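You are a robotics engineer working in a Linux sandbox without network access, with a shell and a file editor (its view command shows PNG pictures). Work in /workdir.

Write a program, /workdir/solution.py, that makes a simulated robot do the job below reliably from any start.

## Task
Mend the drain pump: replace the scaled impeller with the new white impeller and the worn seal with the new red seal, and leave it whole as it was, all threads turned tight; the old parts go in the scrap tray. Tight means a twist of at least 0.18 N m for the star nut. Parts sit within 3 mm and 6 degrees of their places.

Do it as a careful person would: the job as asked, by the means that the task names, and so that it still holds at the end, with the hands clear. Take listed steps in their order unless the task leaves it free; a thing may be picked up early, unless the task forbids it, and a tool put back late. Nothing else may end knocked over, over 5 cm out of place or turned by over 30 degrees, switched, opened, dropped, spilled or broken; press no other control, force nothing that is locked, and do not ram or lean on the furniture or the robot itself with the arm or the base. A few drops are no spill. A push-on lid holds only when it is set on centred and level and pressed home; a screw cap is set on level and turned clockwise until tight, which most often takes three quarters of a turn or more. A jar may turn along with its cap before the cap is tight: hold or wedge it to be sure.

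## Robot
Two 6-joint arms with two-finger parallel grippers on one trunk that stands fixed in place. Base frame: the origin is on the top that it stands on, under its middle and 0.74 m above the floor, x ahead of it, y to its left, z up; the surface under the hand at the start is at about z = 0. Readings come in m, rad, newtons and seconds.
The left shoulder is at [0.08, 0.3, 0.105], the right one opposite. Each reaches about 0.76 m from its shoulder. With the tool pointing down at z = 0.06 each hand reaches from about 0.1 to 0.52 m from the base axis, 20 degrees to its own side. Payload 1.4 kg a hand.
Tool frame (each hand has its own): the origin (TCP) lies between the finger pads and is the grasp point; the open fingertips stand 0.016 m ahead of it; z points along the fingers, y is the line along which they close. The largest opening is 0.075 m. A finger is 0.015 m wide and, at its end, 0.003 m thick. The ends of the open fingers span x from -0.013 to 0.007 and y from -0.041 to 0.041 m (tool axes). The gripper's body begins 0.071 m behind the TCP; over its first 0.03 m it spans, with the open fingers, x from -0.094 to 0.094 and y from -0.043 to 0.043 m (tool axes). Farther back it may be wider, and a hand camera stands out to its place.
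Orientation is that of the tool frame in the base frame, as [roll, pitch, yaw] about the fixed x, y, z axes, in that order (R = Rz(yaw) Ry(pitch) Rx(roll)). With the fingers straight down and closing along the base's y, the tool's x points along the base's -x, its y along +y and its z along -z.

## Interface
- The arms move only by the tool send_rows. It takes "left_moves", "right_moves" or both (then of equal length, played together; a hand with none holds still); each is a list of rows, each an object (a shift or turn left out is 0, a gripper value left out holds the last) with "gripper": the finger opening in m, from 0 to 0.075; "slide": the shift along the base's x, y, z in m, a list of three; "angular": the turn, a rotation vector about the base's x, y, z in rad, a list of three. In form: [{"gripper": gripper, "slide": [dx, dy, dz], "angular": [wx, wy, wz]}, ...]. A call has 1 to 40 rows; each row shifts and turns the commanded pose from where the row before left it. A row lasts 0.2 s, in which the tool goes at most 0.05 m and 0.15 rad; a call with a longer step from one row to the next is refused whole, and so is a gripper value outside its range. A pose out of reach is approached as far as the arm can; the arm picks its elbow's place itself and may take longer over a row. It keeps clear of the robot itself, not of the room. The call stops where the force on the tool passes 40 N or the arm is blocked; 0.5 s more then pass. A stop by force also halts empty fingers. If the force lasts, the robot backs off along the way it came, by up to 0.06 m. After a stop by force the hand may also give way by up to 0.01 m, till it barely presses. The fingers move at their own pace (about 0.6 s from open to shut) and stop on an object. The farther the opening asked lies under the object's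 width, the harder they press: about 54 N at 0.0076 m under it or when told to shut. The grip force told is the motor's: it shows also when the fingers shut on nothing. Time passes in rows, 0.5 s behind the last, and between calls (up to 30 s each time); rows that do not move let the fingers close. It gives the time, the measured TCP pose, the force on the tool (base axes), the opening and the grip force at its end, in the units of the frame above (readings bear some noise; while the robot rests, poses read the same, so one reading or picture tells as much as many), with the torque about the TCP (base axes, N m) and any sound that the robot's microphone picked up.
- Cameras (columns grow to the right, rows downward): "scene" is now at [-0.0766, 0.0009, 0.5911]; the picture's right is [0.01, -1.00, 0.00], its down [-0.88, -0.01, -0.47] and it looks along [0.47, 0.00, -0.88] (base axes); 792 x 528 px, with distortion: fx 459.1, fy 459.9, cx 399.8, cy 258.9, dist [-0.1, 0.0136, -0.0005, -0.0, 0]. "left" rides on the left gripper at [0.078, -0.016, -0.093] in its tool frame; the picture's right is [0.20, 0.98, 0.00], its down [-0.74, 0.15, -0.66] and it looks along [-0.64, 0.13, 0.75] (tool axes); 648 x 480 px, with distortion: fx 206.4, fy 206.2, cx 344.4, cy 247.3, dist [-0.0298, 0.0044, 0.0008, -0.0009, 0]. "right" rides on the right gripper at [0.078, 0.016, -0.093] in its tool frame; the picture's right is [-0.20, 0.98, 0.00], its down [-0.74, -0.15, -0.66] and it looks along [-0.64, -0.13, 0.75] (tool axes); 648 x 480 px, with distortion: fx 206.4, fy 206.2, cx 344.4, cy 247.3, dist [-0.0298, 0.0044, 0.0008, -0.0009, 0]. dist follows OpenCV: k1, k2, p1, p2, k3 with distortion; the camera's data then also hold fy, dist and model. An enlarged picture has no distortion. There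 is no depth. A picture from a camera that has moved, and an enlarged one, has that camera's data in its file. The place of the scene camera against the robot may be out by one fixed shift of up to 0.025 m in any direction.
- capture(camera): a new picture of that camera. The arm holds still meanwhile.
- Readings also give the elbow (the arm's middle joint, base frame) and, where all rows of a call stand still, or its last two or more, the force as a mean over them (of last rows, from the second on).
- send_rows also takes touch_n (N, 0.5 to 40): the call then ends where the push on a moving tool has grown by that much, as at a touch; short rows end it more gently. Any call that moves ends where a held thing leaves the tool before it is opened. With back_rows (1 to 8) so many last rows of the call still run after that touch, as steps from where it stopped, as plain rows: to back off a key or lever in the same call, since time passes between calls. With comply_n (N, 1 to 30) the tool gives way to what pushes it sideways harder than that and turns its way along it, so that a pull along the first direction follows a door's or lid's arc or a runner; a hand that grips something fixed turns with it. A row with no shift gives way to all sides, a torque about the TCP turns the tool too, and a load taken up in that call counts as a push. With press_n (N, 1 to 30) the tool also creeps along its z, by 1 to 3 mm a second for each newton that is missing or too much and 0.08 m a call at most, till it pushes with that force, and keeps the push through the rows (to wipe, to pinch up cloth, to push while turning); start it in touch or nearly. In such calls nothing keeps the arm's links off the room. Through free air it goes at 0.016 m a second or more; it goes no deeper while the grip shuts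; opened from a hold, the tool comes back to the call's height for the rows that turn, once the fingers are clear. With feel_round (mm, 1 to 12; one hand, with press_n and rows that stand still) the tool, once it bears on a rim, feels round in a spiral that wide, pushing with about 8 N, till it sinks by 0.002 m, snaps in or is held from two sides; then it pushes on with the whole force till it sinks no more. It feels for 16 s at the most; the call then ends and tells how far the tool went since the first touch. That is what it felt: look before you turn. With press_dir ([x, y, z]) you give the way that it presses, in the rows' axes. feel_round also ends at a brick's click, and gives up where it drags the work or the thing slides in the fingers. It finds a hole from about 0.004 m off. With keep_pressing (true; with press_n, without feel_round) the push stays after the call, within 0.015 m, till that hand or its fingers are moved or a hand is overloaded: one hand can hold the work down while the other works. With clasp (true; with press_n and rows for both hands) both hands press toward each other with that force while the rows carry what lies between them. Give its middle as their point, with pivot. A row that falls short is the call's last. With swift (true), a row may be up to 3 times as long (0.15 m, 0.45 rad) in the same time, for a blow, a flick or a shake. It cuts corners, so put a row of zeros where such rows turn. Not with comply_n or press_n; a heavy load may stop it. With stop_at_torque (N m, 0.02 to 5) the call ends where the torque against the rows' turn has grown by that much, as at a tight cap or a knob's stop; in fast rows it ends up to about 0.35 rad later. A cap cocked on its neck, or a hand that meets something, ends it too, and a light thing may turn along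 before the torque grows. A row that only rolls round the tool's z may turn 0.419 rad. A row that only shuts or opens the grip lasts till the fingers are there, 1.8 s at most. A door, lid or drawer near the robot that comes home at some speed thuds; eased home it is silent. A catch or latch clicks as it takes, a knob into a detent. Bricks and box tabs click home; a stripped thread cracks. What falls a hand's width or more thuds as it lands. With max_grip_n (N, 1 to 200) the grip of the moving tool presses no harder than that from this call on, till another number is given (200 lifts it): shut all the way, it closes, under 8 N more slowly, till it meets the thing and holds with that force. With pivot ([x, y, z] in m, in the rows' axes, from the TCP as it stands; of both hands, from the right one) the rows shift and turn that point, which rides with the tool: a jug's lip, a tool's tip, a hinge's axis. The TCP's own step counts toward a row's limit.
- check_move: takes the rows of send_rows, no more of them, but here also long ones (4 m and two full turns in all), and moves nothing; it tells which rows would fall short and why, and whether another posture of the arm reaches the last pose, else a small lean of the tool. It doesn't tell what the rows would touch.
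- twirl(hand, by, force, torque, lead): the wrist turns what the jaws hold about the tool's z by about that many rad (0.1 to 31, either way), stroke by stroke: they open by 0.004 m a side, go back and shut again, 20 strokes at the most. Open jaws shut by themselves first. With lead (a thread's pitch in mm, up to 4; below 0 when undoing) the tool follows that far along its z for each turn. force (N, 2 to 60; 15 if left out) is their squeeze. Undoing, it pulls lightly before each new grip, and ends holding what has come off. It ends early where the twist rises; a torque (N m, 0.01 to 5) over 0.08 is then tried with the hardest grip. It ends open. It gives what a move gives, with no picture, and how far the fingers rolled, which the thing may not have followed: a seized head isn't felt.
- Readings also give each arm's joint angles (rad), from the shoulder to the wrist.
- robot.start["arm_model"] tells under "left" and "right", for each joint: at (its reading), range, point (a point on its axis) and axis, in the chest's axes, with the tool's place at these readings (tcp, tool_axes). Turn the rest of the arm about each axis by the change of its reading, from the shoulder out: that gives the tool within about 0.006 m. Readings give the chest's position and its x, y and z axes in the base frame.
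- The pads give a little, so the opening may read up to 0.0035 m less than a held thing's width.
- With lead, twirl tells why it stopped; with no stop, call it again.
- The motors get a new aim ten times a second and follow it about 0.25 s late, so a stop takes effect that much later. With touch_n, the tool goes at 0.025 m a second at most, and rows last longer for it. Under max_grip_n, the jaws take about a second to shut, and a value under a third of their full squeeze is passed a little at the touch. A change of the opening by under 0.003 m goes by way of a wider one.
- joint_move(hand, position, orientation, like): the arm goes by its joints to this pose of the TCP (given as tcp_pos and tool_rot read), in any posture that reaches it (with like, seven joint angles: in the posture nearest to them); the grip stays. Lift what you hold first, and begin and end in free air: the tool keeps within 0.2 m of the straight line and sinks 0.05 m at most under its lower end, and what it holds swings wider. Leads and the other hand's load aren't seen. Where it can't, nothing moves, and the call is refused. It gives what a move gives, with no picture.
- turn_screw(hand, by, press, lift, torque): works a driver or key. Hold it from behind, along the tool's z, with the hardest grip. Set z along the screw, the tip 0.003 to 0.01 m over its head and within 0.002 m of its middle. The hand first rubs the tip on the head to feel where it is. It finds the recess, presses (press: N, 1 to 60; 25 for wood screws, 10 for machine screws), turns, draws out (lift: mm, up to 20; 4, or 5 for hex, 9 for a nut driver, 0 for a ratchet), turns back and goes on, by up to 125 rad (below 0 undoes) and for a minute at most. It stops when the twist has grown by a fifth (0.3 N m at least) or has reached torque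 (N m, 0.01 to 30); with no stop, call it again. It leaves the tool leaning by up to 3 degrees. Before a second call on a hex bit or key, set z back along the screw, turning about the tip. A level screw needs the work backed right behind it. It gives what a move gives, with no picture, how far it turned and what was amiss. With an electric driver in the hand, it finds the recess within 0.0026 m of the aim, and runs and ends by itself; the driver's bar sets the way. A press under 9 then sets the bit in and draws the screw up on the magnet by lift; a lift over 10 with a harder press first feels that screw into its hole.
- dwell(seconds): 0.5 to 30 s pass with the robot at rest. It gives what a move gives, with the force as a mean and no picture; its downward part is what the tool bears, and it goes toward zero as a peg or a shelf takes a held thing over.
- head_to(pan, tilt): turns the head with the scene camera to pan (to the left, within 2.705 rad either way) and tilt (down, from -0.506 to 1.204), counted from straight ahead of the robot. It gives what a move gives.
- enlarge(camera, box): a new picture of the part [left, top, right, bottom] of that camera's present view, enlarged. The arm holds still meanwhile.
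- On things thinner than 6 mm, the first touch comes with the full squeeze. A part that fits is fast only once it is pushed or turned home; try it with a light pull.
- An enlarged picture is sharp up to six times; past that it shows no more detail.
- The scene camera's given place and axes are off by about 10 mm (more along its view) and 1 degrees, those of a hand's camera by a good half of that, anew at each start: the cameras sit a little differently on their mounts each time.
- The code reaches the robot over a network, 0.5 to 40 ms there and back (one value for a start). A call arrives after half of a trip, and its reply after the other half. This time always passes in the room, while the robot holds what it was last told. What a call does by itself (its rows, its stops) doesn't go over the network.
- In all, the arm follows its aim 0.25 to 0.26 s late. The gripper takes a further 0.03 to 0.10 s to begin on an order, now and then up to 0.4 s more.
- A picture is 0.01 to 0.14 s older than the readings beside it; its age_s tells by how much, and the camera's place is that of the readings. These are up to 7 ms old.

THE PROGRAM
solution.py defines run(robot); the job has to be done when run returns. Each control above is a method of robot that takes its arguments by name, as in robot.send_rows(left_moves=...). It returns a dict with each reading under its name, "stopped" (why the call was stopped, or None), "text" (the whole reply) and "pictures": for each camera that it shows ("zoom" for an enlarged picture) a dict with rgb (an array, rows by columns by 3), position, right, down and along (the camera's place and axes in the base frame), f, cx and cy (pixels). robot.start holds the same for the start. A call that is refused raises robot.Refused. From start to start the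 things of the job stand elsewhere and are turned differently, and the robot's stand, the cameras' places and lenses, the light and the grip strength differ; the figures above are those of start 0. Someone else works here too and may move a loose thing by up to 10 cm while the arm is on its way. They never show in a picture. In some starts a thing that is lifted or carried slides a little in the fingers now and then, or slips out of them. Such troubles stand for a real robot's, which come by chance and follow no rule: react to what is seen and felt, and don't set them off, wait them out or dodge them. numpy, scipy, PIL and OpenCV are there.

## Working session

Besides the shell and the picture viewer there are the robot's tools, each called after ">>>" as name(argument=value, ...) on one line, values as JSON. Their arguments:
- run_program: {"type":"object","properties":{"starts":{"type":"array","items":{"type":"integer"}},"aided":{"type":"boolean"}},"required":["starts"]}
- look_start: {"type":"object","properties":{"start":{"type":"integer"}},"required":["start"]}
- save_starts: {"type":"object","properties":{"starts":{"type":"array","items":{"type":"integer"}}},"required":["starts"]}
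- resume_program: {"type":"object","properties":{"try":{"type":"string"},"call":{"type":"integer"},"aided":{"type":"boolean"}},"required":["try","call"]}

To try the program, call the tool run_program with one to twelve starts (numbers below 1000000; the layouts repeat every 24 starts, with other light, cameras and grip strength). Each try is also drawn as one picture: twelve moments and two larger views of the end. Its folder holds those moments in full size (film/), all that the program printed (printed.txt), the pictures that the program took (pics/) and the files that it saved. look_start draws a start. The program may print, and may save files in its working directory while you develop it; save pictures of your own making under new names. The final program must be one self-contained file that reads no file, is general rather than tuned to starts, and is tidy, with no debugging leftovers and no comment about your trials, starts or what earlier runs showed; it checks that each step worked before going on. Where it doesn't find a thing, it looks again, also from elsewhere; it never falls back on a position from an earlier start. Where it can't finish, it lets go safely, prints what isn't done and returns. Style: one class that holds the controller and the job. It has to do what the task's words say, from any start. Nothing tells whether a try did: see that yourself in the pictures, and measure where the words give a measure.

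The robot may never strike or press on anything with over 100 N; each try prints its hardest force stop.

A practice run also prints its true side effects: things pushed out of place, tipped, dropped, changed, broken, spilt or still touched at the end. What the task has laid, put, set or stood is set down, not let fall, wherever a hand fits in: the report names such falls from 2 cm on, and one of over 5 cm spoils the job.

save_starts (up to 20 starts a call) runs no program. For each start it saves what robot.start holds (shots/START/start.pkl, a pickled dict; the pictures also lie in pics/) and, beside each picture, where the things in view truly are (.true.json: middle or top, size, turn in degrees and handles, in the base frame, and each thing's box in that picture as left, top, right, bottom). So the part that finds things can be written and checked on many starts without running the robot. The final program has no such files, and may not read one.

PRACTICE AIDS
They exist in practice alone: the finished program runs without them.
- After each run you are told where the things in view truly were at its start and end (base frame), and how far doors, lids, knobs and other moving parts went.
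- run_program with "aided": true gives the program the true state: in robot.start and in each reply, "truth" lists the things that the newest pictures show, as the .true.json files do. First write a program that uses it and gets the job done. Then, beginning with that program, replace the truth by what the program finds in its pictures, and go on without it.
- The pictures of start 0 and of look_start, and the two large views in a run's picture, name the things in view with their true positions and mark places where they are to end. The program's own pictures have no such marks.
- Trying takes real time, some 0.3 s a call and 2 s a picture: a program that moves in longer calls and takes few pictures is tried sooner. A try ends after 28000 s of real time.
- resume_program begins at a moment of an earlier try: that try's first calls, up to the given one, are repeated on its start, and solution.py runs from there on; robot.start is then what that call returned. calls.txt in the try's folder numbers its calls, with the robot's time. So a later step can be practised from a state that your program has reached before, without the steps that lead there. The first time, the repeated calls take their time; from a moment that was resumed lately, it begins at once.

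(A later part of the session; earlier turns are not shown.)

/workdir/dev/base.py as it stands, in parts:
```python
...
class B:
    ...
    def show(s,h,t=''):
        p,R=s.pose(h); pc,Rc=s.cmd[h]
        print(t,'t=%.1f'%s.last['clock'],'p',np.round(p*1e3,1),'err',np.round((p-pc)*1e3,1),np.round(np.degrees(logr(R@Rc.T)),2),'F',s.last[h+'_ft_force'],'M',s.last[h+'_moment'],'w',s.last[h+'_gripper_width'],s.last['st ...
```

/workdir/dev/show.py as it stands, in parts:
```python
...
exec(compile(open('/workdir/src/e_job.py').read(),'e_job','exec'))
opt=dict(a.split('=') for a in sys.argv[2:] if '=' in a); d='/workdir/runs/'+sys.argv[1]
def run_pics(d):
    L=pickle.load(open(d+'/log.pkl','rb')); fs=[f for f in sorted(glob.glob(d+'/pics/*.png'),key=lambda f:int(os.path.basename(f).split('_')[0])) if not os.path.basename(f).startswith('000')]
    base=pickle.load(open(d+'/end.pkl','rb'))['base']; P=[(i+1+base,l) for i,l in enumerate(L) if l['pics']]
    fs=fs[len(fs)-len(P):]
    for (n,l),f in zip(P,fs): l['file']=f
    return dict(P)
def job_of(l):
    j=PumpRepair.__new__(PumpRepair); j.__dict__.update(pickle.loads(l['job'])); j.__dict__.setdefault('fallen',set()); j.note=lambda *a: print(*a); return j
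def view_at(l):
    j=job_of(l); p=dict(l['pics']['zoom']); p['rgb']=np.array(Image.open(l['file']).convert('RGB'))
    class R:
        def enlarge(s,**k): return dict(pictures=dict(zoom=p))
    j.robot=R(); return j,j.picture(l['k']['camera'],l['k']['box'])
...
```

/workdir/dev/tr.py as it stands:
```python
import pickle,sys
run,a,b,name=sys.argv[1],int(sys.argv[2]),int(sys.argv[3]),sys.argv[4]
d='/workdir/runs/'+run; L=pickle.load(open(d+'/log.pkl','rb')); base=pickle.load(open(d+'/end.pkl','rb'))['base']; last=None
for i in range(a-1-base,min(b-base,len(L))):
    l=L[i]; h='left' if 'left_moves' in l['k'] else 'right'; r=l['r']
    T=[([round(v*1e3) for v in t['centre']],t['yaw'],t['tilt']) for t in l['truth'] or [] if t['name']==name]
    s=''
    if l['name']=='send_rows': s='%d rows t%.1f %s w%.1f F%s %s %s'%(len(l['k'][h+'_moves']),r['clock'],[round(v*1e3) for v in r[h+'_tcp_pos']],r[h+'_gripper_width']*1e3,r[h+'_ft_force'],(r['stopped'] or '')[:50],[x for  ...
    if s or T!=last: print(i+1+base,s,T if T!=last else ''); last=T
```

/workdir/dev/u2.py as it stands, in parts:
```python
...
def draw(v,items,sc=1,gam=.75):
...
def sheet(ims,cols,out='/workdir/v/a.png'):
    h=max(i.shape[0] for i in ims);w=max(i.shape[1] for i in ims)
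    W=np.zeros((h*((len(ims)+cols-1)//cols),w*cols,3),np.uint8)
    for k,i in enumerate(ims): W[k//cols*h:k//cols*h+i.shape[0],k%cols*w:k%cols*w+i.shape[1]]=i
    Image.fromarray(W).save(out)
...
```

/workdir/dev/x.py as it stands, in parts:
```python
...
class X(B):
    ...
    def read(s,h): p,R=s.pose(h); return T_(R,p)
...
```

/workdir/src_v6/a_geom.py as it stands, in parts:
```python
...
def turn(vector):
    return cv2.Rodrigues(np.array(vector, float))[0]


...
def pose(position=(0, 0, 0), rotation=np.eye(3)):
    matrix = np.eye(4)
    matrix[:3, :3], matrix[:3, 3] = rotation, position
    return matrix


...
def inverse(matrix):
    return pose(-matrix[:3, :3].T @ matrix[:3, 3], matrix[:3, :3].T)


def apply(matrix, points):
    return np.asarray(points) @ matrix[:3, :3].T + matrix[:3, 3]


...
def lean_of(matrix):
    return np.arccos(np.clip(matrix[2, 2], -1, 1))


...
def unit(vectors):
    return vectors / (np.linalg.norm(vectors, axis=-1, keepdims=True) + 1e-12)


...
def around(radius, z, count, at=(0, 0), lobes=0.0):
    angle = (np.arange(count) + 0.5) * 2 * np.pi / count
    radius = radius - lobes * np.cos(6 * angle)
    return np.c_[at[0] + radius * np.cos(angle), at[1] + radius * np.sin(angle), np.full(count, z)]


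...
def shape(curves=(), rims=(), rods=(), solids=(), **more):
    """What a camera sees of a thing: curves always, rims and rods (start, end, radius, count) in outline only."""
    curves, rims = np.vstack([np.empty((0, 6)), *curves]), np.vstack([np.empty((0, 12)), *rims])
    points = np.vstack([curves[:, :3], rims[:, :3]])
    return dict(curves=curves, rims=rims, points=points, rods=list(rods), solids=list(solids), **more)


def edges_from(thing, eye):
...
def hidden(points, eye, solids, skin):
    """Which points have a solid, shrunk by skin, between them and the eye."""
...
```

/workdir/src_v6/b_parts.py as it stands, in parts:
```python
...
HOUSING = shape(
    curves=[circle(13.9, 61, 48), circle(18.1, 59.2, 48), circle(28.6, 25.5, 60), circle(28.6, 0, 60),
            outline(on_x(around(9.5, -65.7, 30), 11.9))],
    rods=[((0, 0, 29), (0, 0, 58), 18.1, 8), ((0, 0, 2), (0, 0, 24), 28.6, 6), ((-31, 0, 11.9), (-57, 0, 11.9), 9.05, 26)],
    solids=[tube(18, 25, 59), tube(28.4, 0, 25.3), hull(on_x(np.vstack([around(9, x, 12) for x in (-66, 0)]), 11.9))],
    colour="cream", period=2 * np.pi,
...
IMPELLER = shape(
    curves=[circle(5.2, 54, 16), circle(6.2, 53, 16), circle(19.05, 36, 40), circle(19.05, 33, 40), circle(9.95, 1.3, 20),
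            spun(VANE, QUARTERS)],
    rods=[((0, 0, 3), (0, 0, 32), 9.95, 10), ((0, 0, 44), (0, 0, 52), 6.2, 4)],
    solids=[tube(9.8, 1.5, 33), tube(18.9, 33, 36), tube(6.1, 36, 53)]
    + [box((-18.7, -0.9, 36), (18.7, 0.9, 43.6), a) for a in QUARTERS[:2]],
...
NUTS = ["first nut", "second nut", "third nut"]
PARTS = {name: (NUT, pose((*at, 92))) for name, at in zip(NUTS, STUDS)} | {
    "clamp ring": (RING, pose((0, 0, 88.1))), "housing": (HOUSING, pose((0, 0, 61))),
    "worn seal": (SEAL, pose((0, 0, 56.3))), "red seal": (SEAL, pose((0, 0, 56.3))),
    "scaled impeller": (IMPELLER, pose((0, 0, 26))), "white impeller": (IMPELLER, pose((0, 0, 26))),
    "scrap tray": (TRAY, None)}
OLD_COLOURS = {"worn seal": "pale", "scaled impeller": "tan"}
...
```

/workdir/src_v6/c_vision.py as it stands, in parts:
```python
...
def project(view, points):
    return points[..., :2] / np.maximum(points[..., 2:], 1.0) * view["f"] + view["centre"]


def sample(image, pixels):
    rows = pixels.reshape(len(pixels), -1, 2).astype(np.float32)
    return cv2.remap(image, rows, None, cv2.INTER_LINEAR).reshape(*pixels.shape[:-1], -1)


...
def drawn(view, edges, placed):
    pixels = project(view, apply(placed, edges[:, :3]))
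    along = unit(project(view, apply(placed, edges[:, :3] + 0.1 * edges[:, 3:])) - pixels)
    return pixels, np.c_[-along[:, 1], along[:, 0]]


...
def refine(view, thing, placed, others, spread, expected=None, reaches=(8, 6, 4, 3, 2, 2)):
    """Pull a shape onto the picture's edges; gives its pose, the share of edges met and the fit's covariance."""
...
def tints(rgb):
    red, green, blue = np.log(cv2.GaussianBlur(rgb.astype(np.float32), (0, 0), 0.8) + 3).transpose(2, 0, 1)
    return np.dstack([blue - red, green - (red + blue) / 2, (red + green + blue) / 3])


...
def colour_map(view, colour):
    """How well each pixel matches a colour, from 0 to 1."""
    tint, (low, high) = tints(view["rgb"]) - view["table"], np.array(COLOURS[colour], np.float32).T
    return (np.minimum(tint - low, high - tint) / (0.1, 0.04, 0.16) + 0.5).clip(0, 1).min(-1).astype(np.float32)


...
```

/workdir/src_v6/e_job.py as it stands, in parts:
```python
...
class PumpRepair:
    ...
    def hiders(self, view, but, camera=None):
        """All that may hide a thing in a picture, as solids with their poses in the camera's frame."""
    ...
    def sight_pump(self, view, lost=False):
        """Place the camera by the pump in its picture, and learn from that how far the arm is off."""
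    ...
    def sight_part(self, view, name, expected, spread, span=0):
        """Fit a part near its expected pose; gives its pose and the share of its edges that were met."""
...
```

```bash
cd /workdir && grep -v "pump q0.[789]" runs/021_start67/out.txt | awk -F/ '$1>=384 && $1<=415' | cut -c1-150; python3 dev/tr.py 021_start67 392 402 "pump housing"; cat > dev/multi.py <<'E'
# multi.py run:call ... [w=400] [cols=3]  raw pictures from several runs
import sys
A=sys.argv[1:]; __name__='x'; sys.argv=['x','x']; exec(open('/workdir/dev/show.py').read())
opt=dict(a.split('=') for a in A if '=' in a); ims=[]; w=int(opt.get('w',400)); cache={}
for a in A:
    if '=' in a: continue
    r,n=a.split(':'); P=cache.setdefault(r,None) or run_pics('/workdir/runs/'+r); cache[r]=P; n=max(k for k in P if k<=int(n))
    im=np.array(Image.open(P[n]['file']).convert('RGB')); im=cv2.resize((255*(im/255)**.8).astype(np.uint8),(w,w*im.shape[0]//im.shape[1]),interpolation=cv2.INTER_AREA)
    cv2.putText(im,'%s %d %s'%(r[-2:],n,P[n]['tag']),(4,16),0,.55,(255,255,0),2); ims.append(im)
sheet(ims,int(opt.get('cols',3)))
E
for s in 58:366 63:338 64:262 62:262 59:458 60:611 66:295 69:146; do r=021_start${s%:*}; grep -E "fallen on seat|relocate" runs/$r/out.txt | awk -F/ -v n=${s#*:} '$1>=n' | head -2 | sed 's/(np.float.*))//' | cut -c1-120; done
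```

```text
384/619 MISHAP LookupError('a part slipped out of the fingers') 
389/626 fallen on seat 0.18 (np.float64(0.6088394887623226), np.float64(-3.2160207648284143), np.float64(0.01661904522074401)) TRUE [348, 191, 19] yaw
391/626   way 0.69 q0.90 c1.00 lean 1.87>1.87 [ 331.8  218.8   35. ]
391/626   way 0.67 q0.58 c1.00 lean 1.60>1.77 [ 331.4  219.6   33.9]
391/626 relocate housing 0.7495496 [ 74.2  -4.1 -93.9] TRUE [348, 191, 19] yaw 103.0 tilt 107
392/626 plan housing left -320.6 [-0.1 -0.6 -0.1]
395/635   way 0.60 q0.88 c1.00 lean 1.87>1.88 [ 331.5  221.3   33.4]
395/635   way 0.59 q0.55 c1.00 lean 1.60>1.72 [ 333.4  222.8   30.2]
395/635   way 0.47 q0.88 c1.00 lean 1.87>1.88 [ 331.5  221.3   33.4]
396/635 relocate housing 0.6832231 [-0.3  2.5 -1.6] TRUE [348, 191, 19] yaw 103.0 tilt 107
398/644 standing q0.81 [-0.3  0.1 -0.3  0.1 -0.2  0.1]
400/646 standing q0.80 [-0.2 -0.1 -0.1 -0.2 -0.4  0.2]
401/648 MISHAP LookupError('the fingers missed the housing') 
404/652 plan housing left -319.5 [-0.1 -0.6 -0.1]
407/656   way 0.61 q0.56 c1.00 lean 1.60>1.74 [ 334.   222.2   30.4]
407/656   way 0.61 q0.84 c1.00 lean 1.87>1.88 [ 331.8  221.    33.6]
408/656 relocate housing 0.65259975 [ 0.9 -0.1  0.3] TRUE [348, 191, 19] yaw 103.0 tilt 107
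410/664 standing q0.84 [-0.3 -0.4 -0.1  0.2  0.7  0.4]
412/666 standing q0.73 [-0.6  0.2 -0.  -0.1  0.  -0. ]
414/668 MISHAP LookupError('the fingers missed the housing') 
392  [([348, 191, 19], 103.0, 107)]
393 17 rows t635.4 [364, 200, 110] w52.5 F[0.5, -0.6, 0.2]   
397 7 rows t644.2 [364, 201, 65] w52.5 F[0.9, 0.6, 0.4]   
399 5 rows t646.3 [365, 200, 36] w52.5 F[0.6, -0.4, 0.2]   
401 1 rows t648.0 [365, 200, 35] w51.0 F[-1.5, 0.2, -0.1]   
402 1 rows t648.9 [365, 200, 35] w62.9 F[-0.1, 0.1, 0.1]   
371/644 fallen on seat 0.27  TRUE [200, 54, 69] yaw -127.0 tilt 65
372/644 relocate white impeller 0.00 None TRUE [200, 54, 69] yaw -127.0 tilt 65
343/588 fallen on seat 0.34  TRUE [173, -160, 69] yaw -121.0 tilt 64
345/588 relocate white impeller 0.22126219 [289.9 112.6 -23.8] TRUE [173, -160, 69] yaw -121.0 tilt 64
267/468 fallen on seat 0.45  TRUE [194, 46, 63] yaw -93.0 tilt 36
268/468 relocate worn seal 0.00 None TRUE [194, 46, 63] yaw -93.0 tilt 36
265/469 relocate worn seal 0.00 None TRUE [222, 439, 24] yaw -32.0 tilt 39
464/836 fallen on seat 0.32  TRUE [192, -67, 16] yaw -131.0 tilt 31
465/836 relocate red seal 0.00 None TRUE [192, -67, 16] yaw -131.0 tilt 31
616/967 fallen on seat 0.31  TRUE [156, 104, 28] yaw -102.0 tilt 150
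617/967 relocate red seal 0.00 None TRUE [156, 104, 28] yaw -102.0 tilt 150
298/535 relocate worn seal 0.00 None TRUE [186, 464, 7] yaw -34.0 tilt 0
150/293 relocate second nut 0.3402833 [  12.5  -65.2 -160. ] TRUE [293, 298, 13] yaw -38.0 tilt 90
```

```bash
cd /workdir && python3 dev/multi.py 021_start58:370 021_start63:342 021_start64:266 021_start62:265 021_start59:465 021_start60:615 021_start66:298 021_start69:150 021_start67:400 021_start61:709 021_start61:716 021_start65:674 w=420 cols=3
```

```text
(no output)
```

View /workdir/v/a.png

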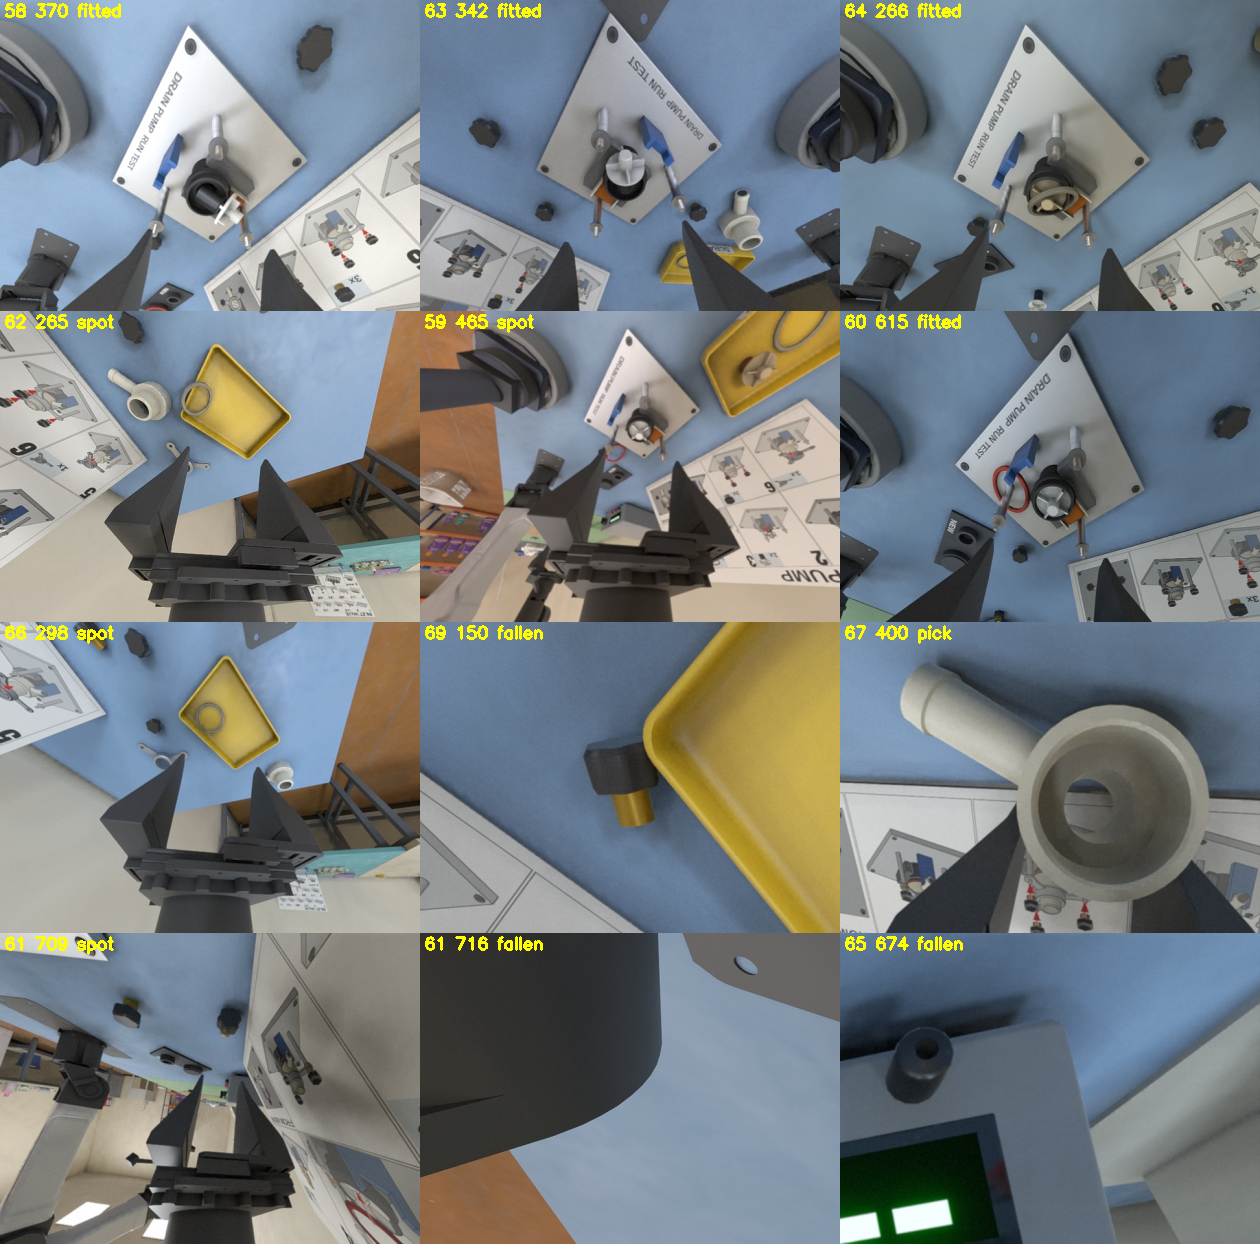

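```bash
cd /workdir && cat > dev/fset.py <<'E'
# data set of pictures that show a fallen part, with its true centre and tilt
import sys
__name__='x'; sys.argv=['x','x']; exec(open('/workdir/dev/show.py').read())
KEY=lambda n:{"housing":"pump housing"}.get(n,"star nut" if "nut" in n else n)
def cases(prefixes):
    out=[]
    for p in prefixes:
        for d in sorted(glob.glob('/workdir/runs/'+p+'*')):
            P=run_pics(d); e=pickle.load(open(d+'/end.pkl','rb')); lines=open(d+'/out.txt').read().split('\n')
            slips=[int(x.split('/')[0]) for x in lines if 'MISHAP' in x and 'slipped out' in x]
            for n0 in slips:
                ks=[k for k in sorted(P) if k>n0]; name=job_of(P[ks[0]]).dropped
                if name is None: continue
                mine=[]
                for k in ks:
                    j=job_of(P[k])
                    if j.held or k>n0+70: break
                    T=[t for t in P[k]['truth'] or [] if t['name']==KEY(name)]
                    if 'nut' in name: T=[t for t in T if all(np.linalg.norm(np.array(t['centre'][:2])*1e3-j.where[o][:2,3])>22 for o in NUTS if o!=name)]
                    if T: mine.append((k,P[k],T[0]))
                out.append(dict(run=d[-11:],n0=n0,name=name,pics=mine,free=e['free'],tall=e['tall']))
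    return out
if 0: pass
E
cat > /tmp/t3.py <<'E'
exec(open('/workdir/dev/fset.py').read())
C=cases(['018','019','020','021']); pickle.dump(C,open('/workdir/cps/fset.pkl','wb'))
for c in C: print(c['run'],c['n0'],c['name'],c['pics'][0][2]['centre'] if c['pics'] else '',c['pics'][0][2]['tilt'] if c['pics'] else '',' '.join(l['tag'][:2] for k,l,t in c['pics']))
E
python3 /tmp/t3.py; nproc
```

```text
019_start40 325 white impeller [0.327, -0.195, 0.017] 74 sp fa sp fa fa sc fa fa sp fa pi pi
019_start40 390 white impeller [0.097, -0.054, 0.016] 74 sp fa fa sp fa sc fa sp fa pi pi
019_start40 497 red seal [0.198, -0.065, 0.003] 180 sp fa sp fa pi pi
019_start40 564 housing [0.503, 0.307, 0.031] 0 sp fa sp fa pi pi
019_start40 626 clamp ring [0.217, 0.527, 0.009] 0 sp fa sp fa pi pi
019_start40 695 first nut [0.268, 0.214, 0.013] 90 sp fa sp fa fa fa pi pi
019_start40 823 second nut [0.21, 0.188, 0.013] 0 fi pa sp fa fa sp fa pi pi
019_start40 934 third nut [0.101, -0.084, 0.013] 90 fi pa sp fa fa sp fa fa fa pi pi
020_start49 421 clamp ring [0.407, -0.419, 0.009] 0 sp fa sp fa pi pi
020_start52 299 scaled impeller [0.194, -0.001, 0.017] 74 fi pa sp sc fa sp fa pi pi
021_start58 235 housing [0.166, 0.051, 0.092] 0 fi pa pu pu
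021_start58 252 housing [0.134, 0.543, 0.02] 113 sp sc sw fa sw sw sw fa sp fa pi pi
021_start58 366 white impeller [0.2, 0.054, 0.069] 65 fi pa sp sc fa fa sw sw sw fa sw sw sw fa fi ca ca ca sw sw fa sw sw sw sw
021_start59 230 housing [0.29, 0.387, 0.028] 107 sp fa sc fa fa sw fa sw fa sw fa sp sc fa fa sw fa sw fa sw fa sp sc fa fa sw fa sw fa sw fa sp fa fa sc fa fa sw fa sw fa sw fa sp fa sc fa fa
021_start59 458 red seal [0.192, -0.067, 0.016] 31 fi pa sp sc fa sw sw fa sw sw sw sw sw sw sw sw sw sw
021_start60 65 first nut [0.375, -0.186, 0.013] 180 fi pa sp fa sc fa fa fa sw sw fa sw fa sw sw fa sw fi ca ca ca ca sw fa fa fa sw fa fa fa sw fa fa fa sw fa sw sw fa fi pa pu
021_start60 248 third nut [0.249, 0.307, 0.013] 0 sp fa fa fa sp fa fa fa pi pi
021_start60 318 housing [0.312, 0.438, 0.02] 107 sp fa fa sp fa pi pi pu pu
021_start60 611 red seal [0.156, 0.104, 0.028] 150 fi pa sp sc fa sp sc sw sw sw sw sw sw sw fa sw sw sw sw sw
021_start61 72 first nut [0.325, -0.121, 0.013] 90 sp fa sp fa sc fa fa fa sp fa pi pi
021_start61 258 clamp ring [0.267, -0.234, 0.009] 0 sp fa sp fa pi pi
021_start61 301 housing [0.167, -0.05, 0.092] 0 fi pa pu pu
021_start61 373 scaled impeller [0.259, 0.082, 0.017] 74 sp fa sp fa pi pi sp fa pi pi
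021_start62 262 worn seal [0.222, 0.439, 0.024] 39 sp sc sw sw ca ca ca
021_start63 65 first nut [0.34, -0.263, 0.013] 90 fi pa sp fa sp fa pi pi
021_start63 294 scaled impeller [0.185, -0.15, 0.053] 0 fi pa pu pu
021_start63 338 white impeller [0.173, -0.16, 0.069] 64 fi pa sp fa sc fa sw sw fa sw sw sw sw fa fi ca ca ca sw fa sw sw sw sw sw
021_start64 262 worn seal [0.194, 0.046, 0.063] 36 fi pa sp sc sw sw sw sw fi ca ca ca sw sw sw
021_start65 256 worn seal [0.185, -0.054, 0.065] 20 fi pa pu pu
021_start65 301 scaled impeller [0.2, 0.165, 0.031] 0 sp fa sp fa pi pi
021_start65 664 third nut [0.344, -0.507, 0.013] 180 sp fa fa sp fa fa sc fa fa fa sw fa sw sw fa fa fa sw fa fa sw fa sw sw sw fa sw sw sw sw sp fa fa sc fa fa fa sp fa fa sc fa fa fa sp fa
021_start66 58 first nut [0.235, 0.398, 0.013] 180 sp fa sp fa pi pi
021_start66 143 second nut [0.295, 0.434, 0.013] 0 sp fa sp fa pi pi
021_start66 295 worn seal [0.186, 0.464, 0.007] 0 sp sc sw sw sw sw sw sw fi ca ca ca sw sw sw sw sw sw
021_start67 190 clamp ring [0.256, 0.22, 0.014] 10 sp fa sp fa pi pi
021_start67 384 housing [0.348, 0.191, 0.019] 107 fi pa sp fa sp fa fa pi pi sp fa fa pi pi sp fa fa pi pi sp fa fa pi pi sp fa fa pi pi
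021_start68 303 worn seal [0.179, 0.475, 0.007] 0 sp fa sp sc sw sw sw sw fa sp sc sw sw sw sw fa sp sc sw sw sw sw fa sp sc sw sw sw sw fa sp sc sw sw
021_start69 63 first nut [0.276, 0.013, 0.013] 0 sp fa fa sp fa fa pi pi
021_start69 146 second nut [0.293, 0.298, 0.013] 90 sp fa sc fa fa fa
2
```

```bash
cd /workdir && cat > /tmp/ap.py <<'E'
def all_turns(part, count=160):
    """Rotations spread evenly over all that make a part look different."""
    tilts, headings = np.arccos(1 - (2 * np.arange(count) + 1) / count), np.arange(count) * 2.39996
    return [turn([0, 0, heading]) @ turn([0, tilt, 0]) @ turn([0, 0, spin])
            for tilt, heading in zip(tilts, headings) for spin in np.arange(0, max(part["period"] - 0.2, 0.1), 0.45)]

def any_pose(view, part, colour, middle, half, sizes=(0.87, 0.93, 1, 1.07, 1.15), keep=12, mmpx=1.1, wc=0.5, dil=3):
    shrink = min(1, middle[2] / view["f"] / mmpx)
    small = cv2.resize(np.sqrt(view["rgb"] + 4) * 16, None, fx=shrink, fy=shrink, interpolation=cv2.INTER_AREA)
    gx, gy = (cv2.Sobel(cv2.GaussianBlur(small, (0, 0), 0.6), cv2.CV_32F, *order) / 8 for order in ((1, 0), (0, 1)))
    maps = []
    for angle in np.arange(8) * np.pi / 8:
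        c, s = np.cos(angle), np.sin(angle)
        clean = np.maximum(np.linalg.norm(gx * c + gy * s, axis=-1) - 1.5 * np.linalg.norm(gy * c - gx * s, axis=-1), 0)
        maps.append(cv2.dilate((clean / (clean + 2)).astype(np.float32), np.ones((dil, dil))))
    maps.append(cv2.resize(colour_map(view, colour), small.shape[1::-1], interpolation=cv2.INTER_AREA))
    span = int(half * shrink * view["f"] / middle[2]); pad = span + 150
    windows = np.lib.stride_tricks.sliding_window_view(np.pad(maps, ((0, 0), (pad, pad), (pad, pad))), (2 * span + 1,) * 2, (1, 2))[..., ::2, ::2]
    centre, found = pose(-centre_of(part)), []
    at = project(view, middle)
    for rotation in all_turns(part):
        placed = pose(middle, rotation) @ centre
        edges = edges_from(part, inverse(placed)[:3, 3])
        edges = edges[~hidden(edges[:, :3], inverse(placed)[:3, 3], part["solids"], 0.25)]
        pixels, normals = drawn(view, edges[::len(edges) // 90 + 1], placed)
        marks = project(view, apply(placed, part["marks"]))
        bins = np.r_[np.rint(np.arctan2(normals[:, 1], normals[:, 0]) * 8 / np.pi).astype(int) % 8, [8] * len(marks)]
        best = []
        for size in sizes:
            x, y = np.rint((at + (np.vstack([pixels, marks]) - at) * size) * shrink).astype(int).T + pad - span
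            layers = windows[bins, y.clip(0, windows.shape[1] - 1), x.clip(0, windows.shape[2] - 1)]
            score = layers[:len(pixels)].mean(0) * (1 - wc + wc * layers[len(pixels):].mean(0))
            shift = (2 * np.array(np.unravel_index(score.argmax(), score.shape))[::-1] - span) / shrink
            ray = unit(np.r_[(at + shift - view["centre"]) / view["f"], 1])
            best.append((score.max(), pose(rotation=turn(np.cross(unit(middle), ray))) @ pose(middle * (1 / size - 1)) @ placed))
        found.append(max(best, key=lambda item: item[0]))
    return sorted(found, key=lambda item: -item[0])[:keep]

def centre_of(part):
    return np.array([0, 0, (part["points"][:, 2].min() + part["points"][:, 2].max()) / 2])
E
cat > /tmp/t4.py <<'E'
exec(open('/workdir/dev/fset.py').read()); exec(open('/tmp/ap.py').read())
C=pickle.load(open('/workdir/cps/fset.pkl','rb')); ims=[]
for c in C:
    if (c['run'][-2:],c['n0']) not in (('58',366),('63',338),('64',262),('65',256),('60',611),('63',294),('58',235)): continue
    k,l,t=c['pics'][0]; j,v=view_at(l); j.note=lambda *a:None; j.sight_pump(v); name=c['name']; part=PARTS[name][0]
    into=inverse(v['camera']); t0=time.time()
    mid=apply(into@j.pump,(0,0,68)) if t['centre'][2]>.04 else apply(into,np.array(t['centre'])*1e3+(10,5,0))
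    G=any_pose(v,part,OLD_COLOURS.get(name,part['colour']),mid,40); t1=time.time()
    others=j.hiders(v,name); F=[]
    for s,g in G:
        p,q,_=refine(v,part,g,others,[8,8,8,.2,.2,.3]); W=v['camera']@p; F.append((q,s,p,apply(W,centre_of(part)),lean_of(W)*57.3))
    print(c['run'],name,np.array(t['centre'])*1e3,t['tilt'],'%.1f s %.1f s'%(t1-t0,time.time()-t1))
    for i,f in sorted(enumerate(F),key=lambda f:-f[1][0])[:4]: print('   rank',i,'q%.2f s%.2f'%f[:2],f[3].round(),round(f[4]))
    ims.append(draw(v,[(part,max(F,key=lambda f:f[0])[2],others)],420/v['rgb'].shape[1]))
sheet(ims,3)
E
python3 /tmp/t4.py
```

```text
021_start58 housing [166.  51.  92.] 0 3.1 s 0.2 s
   rank 1 q0.75 s0.73 [185.  51.  56.] 179
   rank 0 q0.48 s0.74 [190.  46.  83.] 9
   rank 10 q0.44 s0.69 [189.  51.  34.] 167
   rank 3 q0.44 s0.72 [187.  47.  54.] 164
021_start58 white impeller [200.  54.  69.] 65 0.9 s 0.1 s
   rank 4 q0.43 s0.75 [206.  51.  63.] 62
   rank 5 q0.40 s0.75 [200.  54.  74.] 75
   rank 8 q0.39 s0.73 [201.  53.  72.] 66
   rank 11 q0.39 s0.72 [198.  58.  74.] 75
021_start60 red seal [156. 104.  28.] 150 0.2 s 0.1 s
   rank 3 q1.00 s0.68 [161.  95.  12.] 151
   rank 0 q0.98 s0.76 [155. 103.  28.] 30
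   rank 6 q0.98 s0.65 [155. 103.  28.] 150
   rank 11 q0.98 s0.61 [155. 103.  27.] 150
021_start63 scaled impeller [ 185. -150.   53.] 0 0.9 s 0.1 s
   rank 2 q0.72 s0.83 [ 185. -149.   54.] 1
   rank 8 q0.69 s0.79 [ 186. -149.   53.] 1
   rank 3 q0.56 s0.81 [ 184. -149.   69.] 157
   rank 9 q0.50 s0.78 [ 183. -142.   52.] 132
021_start63 white impeller [ 173. -160.   69.] 64 0.9 s 0.1 s
   rank 0 q0.75 s0.84 [ 172. -160.   72.] 64
   rank 5 q0.58 s0.79 [ 173. -159.   62.] 156
   rank 2 q0.54 s0.79 [ 170. -162.   65.] 126
   rank 1 q0.54 s0.80 [ 165. -165.   79.] 159
021_start64 worn seal [194.  46.  63.] 36 0.2 s 0.1 s
   rank 2 q0.62 s0.70 [194.  48.  70.] 32
   rank 3 q0.51 s0.70 [194.  46.  65.] 93
   rank 0 q0.46 s0.71 [201.  31.  41.] 147
   rank 11 q0.45 s0.66 [194.  45.  50.] 82
021_start65 worn seal [185. -54.  65.] 20 0.2 s 0.1 s
   rank 2 q0.96 s0.91 [185. -54.  64.] 137
   rank 4 q0.96 s0.91 [185. -54.  64.] 43
   rank 9 q0.95 s0.88 [186. -53.  65.] 162
   rank 7 q0.95 s0.89 [185. -54.  65.] 135
```

View /workdir/v/a.png

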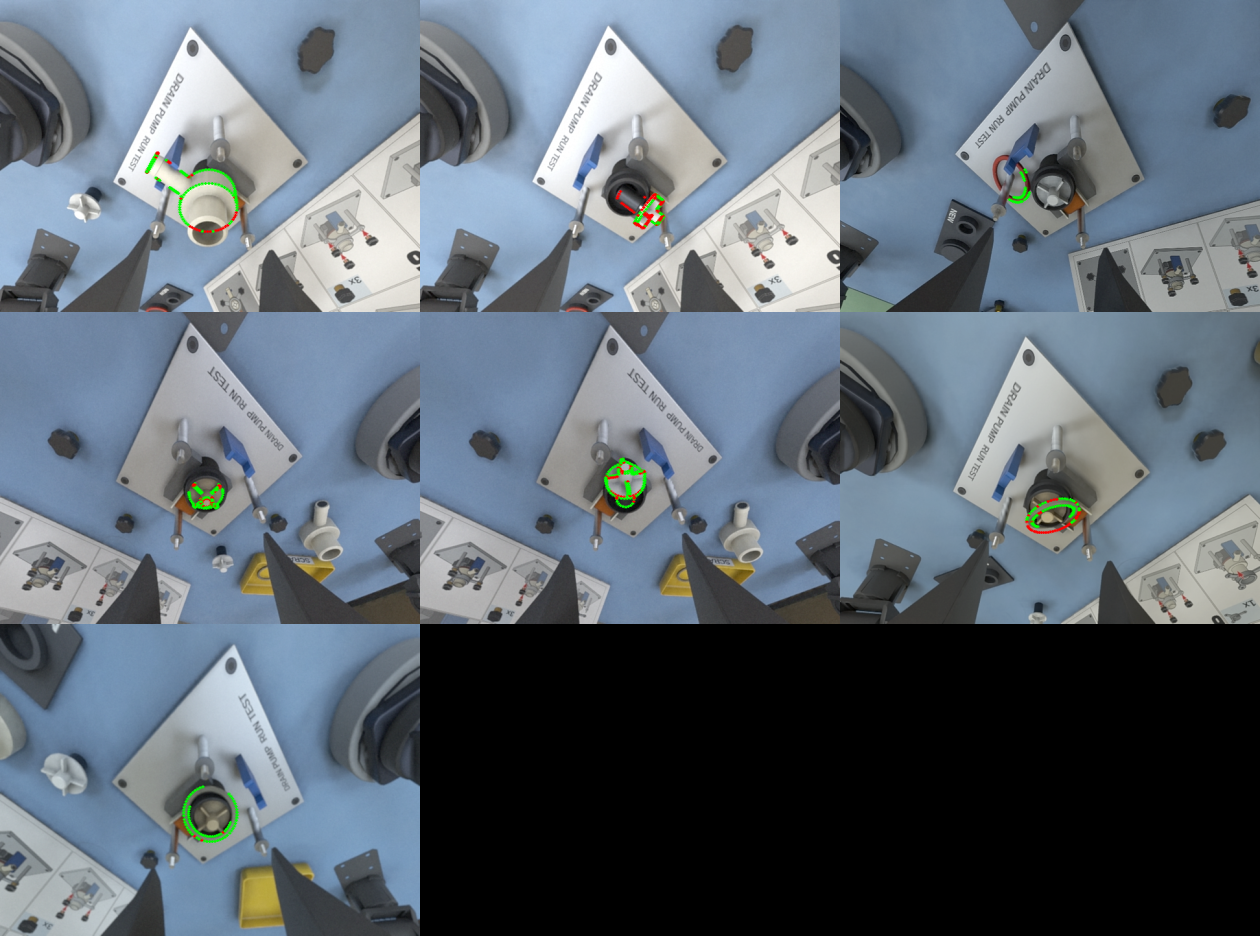

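```bash
cd /workdir && cp v/a.png v/b.png && python3 dev/multi.py 021_start58:371 021_start63:343 021_start64:267 021_start65:261 w=400 cols=4 && mv v/a.png v/c.png && cp v/b.png v/a.png
```

```text
(no output)
```

View /workdir/v/c.png

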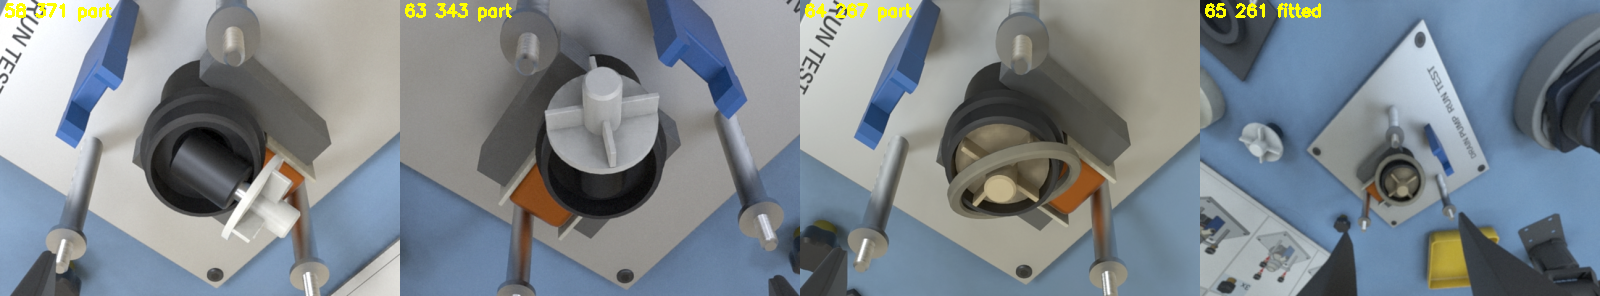

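```bash
cd /workdir && cat > /tmp/t5.py <<'E'
exec(open('/workdir/dev/fset.py').read()); exec(open('/tmp/ap.py').read())
C=pickle.load(open('/workdir/cps/fset.pkl','rb')); ims=[]
def get(run,n0,i): 
    c=[c for c in C if (c['run'][-2:],c['n0'])==(run,n0)][0]; return c,c['pics'][i]
for run,n0,i in (('58',366,1),('52',299,7),('40',325,10),('67',384,7),('66',58,4),('40',934,9)):
    c,(k,l,t)=get(run,n0,i); j,v=view_at(l); j.note=lambda *a:None; name=c['name']; part=PARTS[name][0]
    if run=='58':
        into=inverse(v['camera']); G=any_pose(v,part,'white',apply(into@j.pump,(0,0,68)),30)
        F=[j.sight_part(v,name,v['camera']@g,(8,8,.2)) for s,g in G]; W,q=max(F,key=lambda f:f[1])
    else: W,q=j.sight_part(v,name,j.where[name],(5,5,.1),24)
    print(run,l['tag'],q,apply(W,centre_of(part)),lean_of(W)*57,t['centre'],t['tilt'])
    p=inverse(v['camera'])@W; c0=project(v,apply(p,centre_of(part))); r=int(v['f']/p[2,3]*(50 if part is HOUSING else 36 if part is IMPELLER else 22)); sc=210/r
    im=draw(v,[(part,p)],sc); x,y=(c0*sc).astype(int)+300; ims.append(np.pad(im,((300,300),(300,300),(0,0)))[y-210:y+210,x-210:x+210])
sheet(ims,3)
E
python3 /tmp/t5.py
```

```text
58 part 0.7191011235955056 [201.87  54.16  69.97] 63.902972154571 [0.2, 0.054, 0.069] 65
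52 pick 0.8516129032258064 [193.01  -1.07  19.42] 73.90932495744647 [0.194, -0.001, 0.017] 74
40 pick 0.8303030303030303 [ 326.47 -194.14   12.54] 72.91027116214082 [0.327, -0.195, 0.017] 74
67 pick 0.8050314465408805 [357.55 209.1   24.24] 107.09459544955014 [0.348, 0.191, 0.019] 107
66 pick 0.6440677966101694 [237.04 403.44  15.88] 173.83834855917556 [0.235, 0.398, 0.013] 180
40 pick 0.7666666666666667 [100.88 -85.91  13.4 ] 89.92152707963484 [0.101, -0.084, 0.013] 90
```

View /workdir/v/a.png

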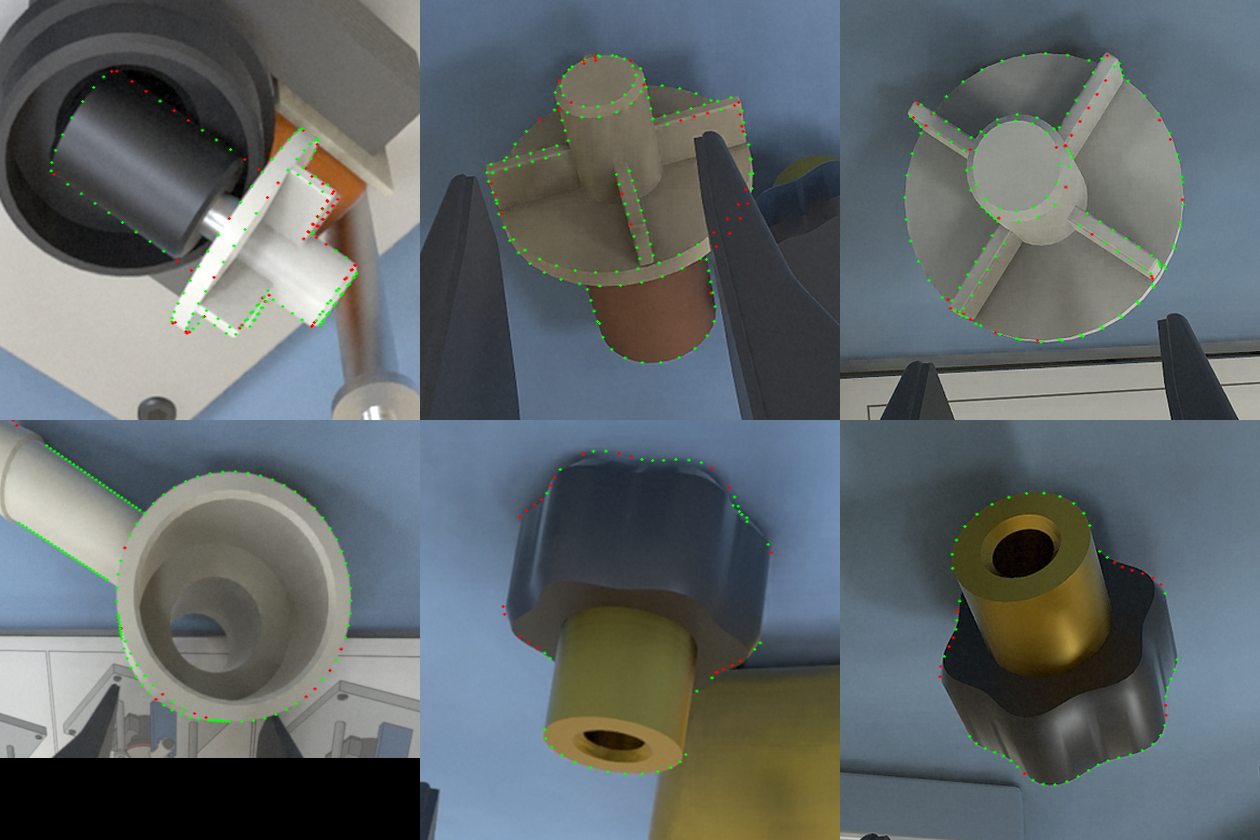

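```bash
cd /workdir && cat > /tmp/t6.py <<'E'
exec(open('/workdir/dev/fset.py').read())
C=pickle.load(open('/workdir/cps/fset.pkl','rb')); ims=[]
for c in C:
    if c['name']!='worn seal' or c['run'][-2:] not in('66','68'): continue
    for k,l,t in c['pics'][:3]:
        j,v=view_at(l); p=np.array(t['centre'])*1e3; T=tints(v['rgb'])-v['table']; best=None
        for dx in range(-16,17,2):
            for dy in range(-16,17,2):
                s=sample(T,project(v,apply(inverse(v['camera']),around(26,2,24)+p+(dx,dy,0))))[:,0]
                if best is None or s[:,0].mean()>best[:,0].mean(): best=s
        fl=sample(T,project(v,apply(inverse(v['camera']),around(8,-3,8)+p)))[:,0]
        print(c['run'],k,l['tag'],np.percentile(best,[20,50,80],axis=0).T.round(2).tolist(),'floor',np.median(fl,0))
E
python3 /tmp/t6.py | sed 's/\(\.[0-9][0-9]\)[0-9]*/\1/g'
```

```text
Traceback (most recent call last):
  File "/tmp/t6.py", line 10, in <module>
    if best is None or s[:,0].mean()>best[:,0].mean(): best=s
                       ~^^^^^
IndexError: too many indices for array: array is 1-dimensional, but 2 were indexed
```

```bash
cd /workdir; ls; wc -l src/*; cat build.py; diff -rq src src_v6
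```

```text
build.py
cps
dev
pics
runs
shots
solution.py
src
src_v1
src_v2
src_v3
src_v4
src_v5
src_v6
start0
v
  201 src/a_geom.py
  134 src/b_parts.py
  203 src/c_vision.py
  120 src/d_arm.py
 1063 src/e_job.py
 1721 total
import sys,glob,re
src=''.join(open(f).read() for f in sorted(glob.glob('/workdir/src/[a-e]_*.py')))
a=dict(x.split('=',1) for x in sys.argv[1:] if '=' in x)
if 'final' in sys.argv:
    src=''.join(l for l in src.splitlines(True) if not l.rstrip().endswith('#D'))
else:
    src+='\nRESUME=%r; STOP=%r\n'%(a.get('resume'),a.get('stop'))+open('/workdir/dev/harness.py').read()
    if 'extra' in a: src+=open(a['extra']).read()
compile(src,'s','exec'); open('/workdir/solution.py','w').write(src)
```

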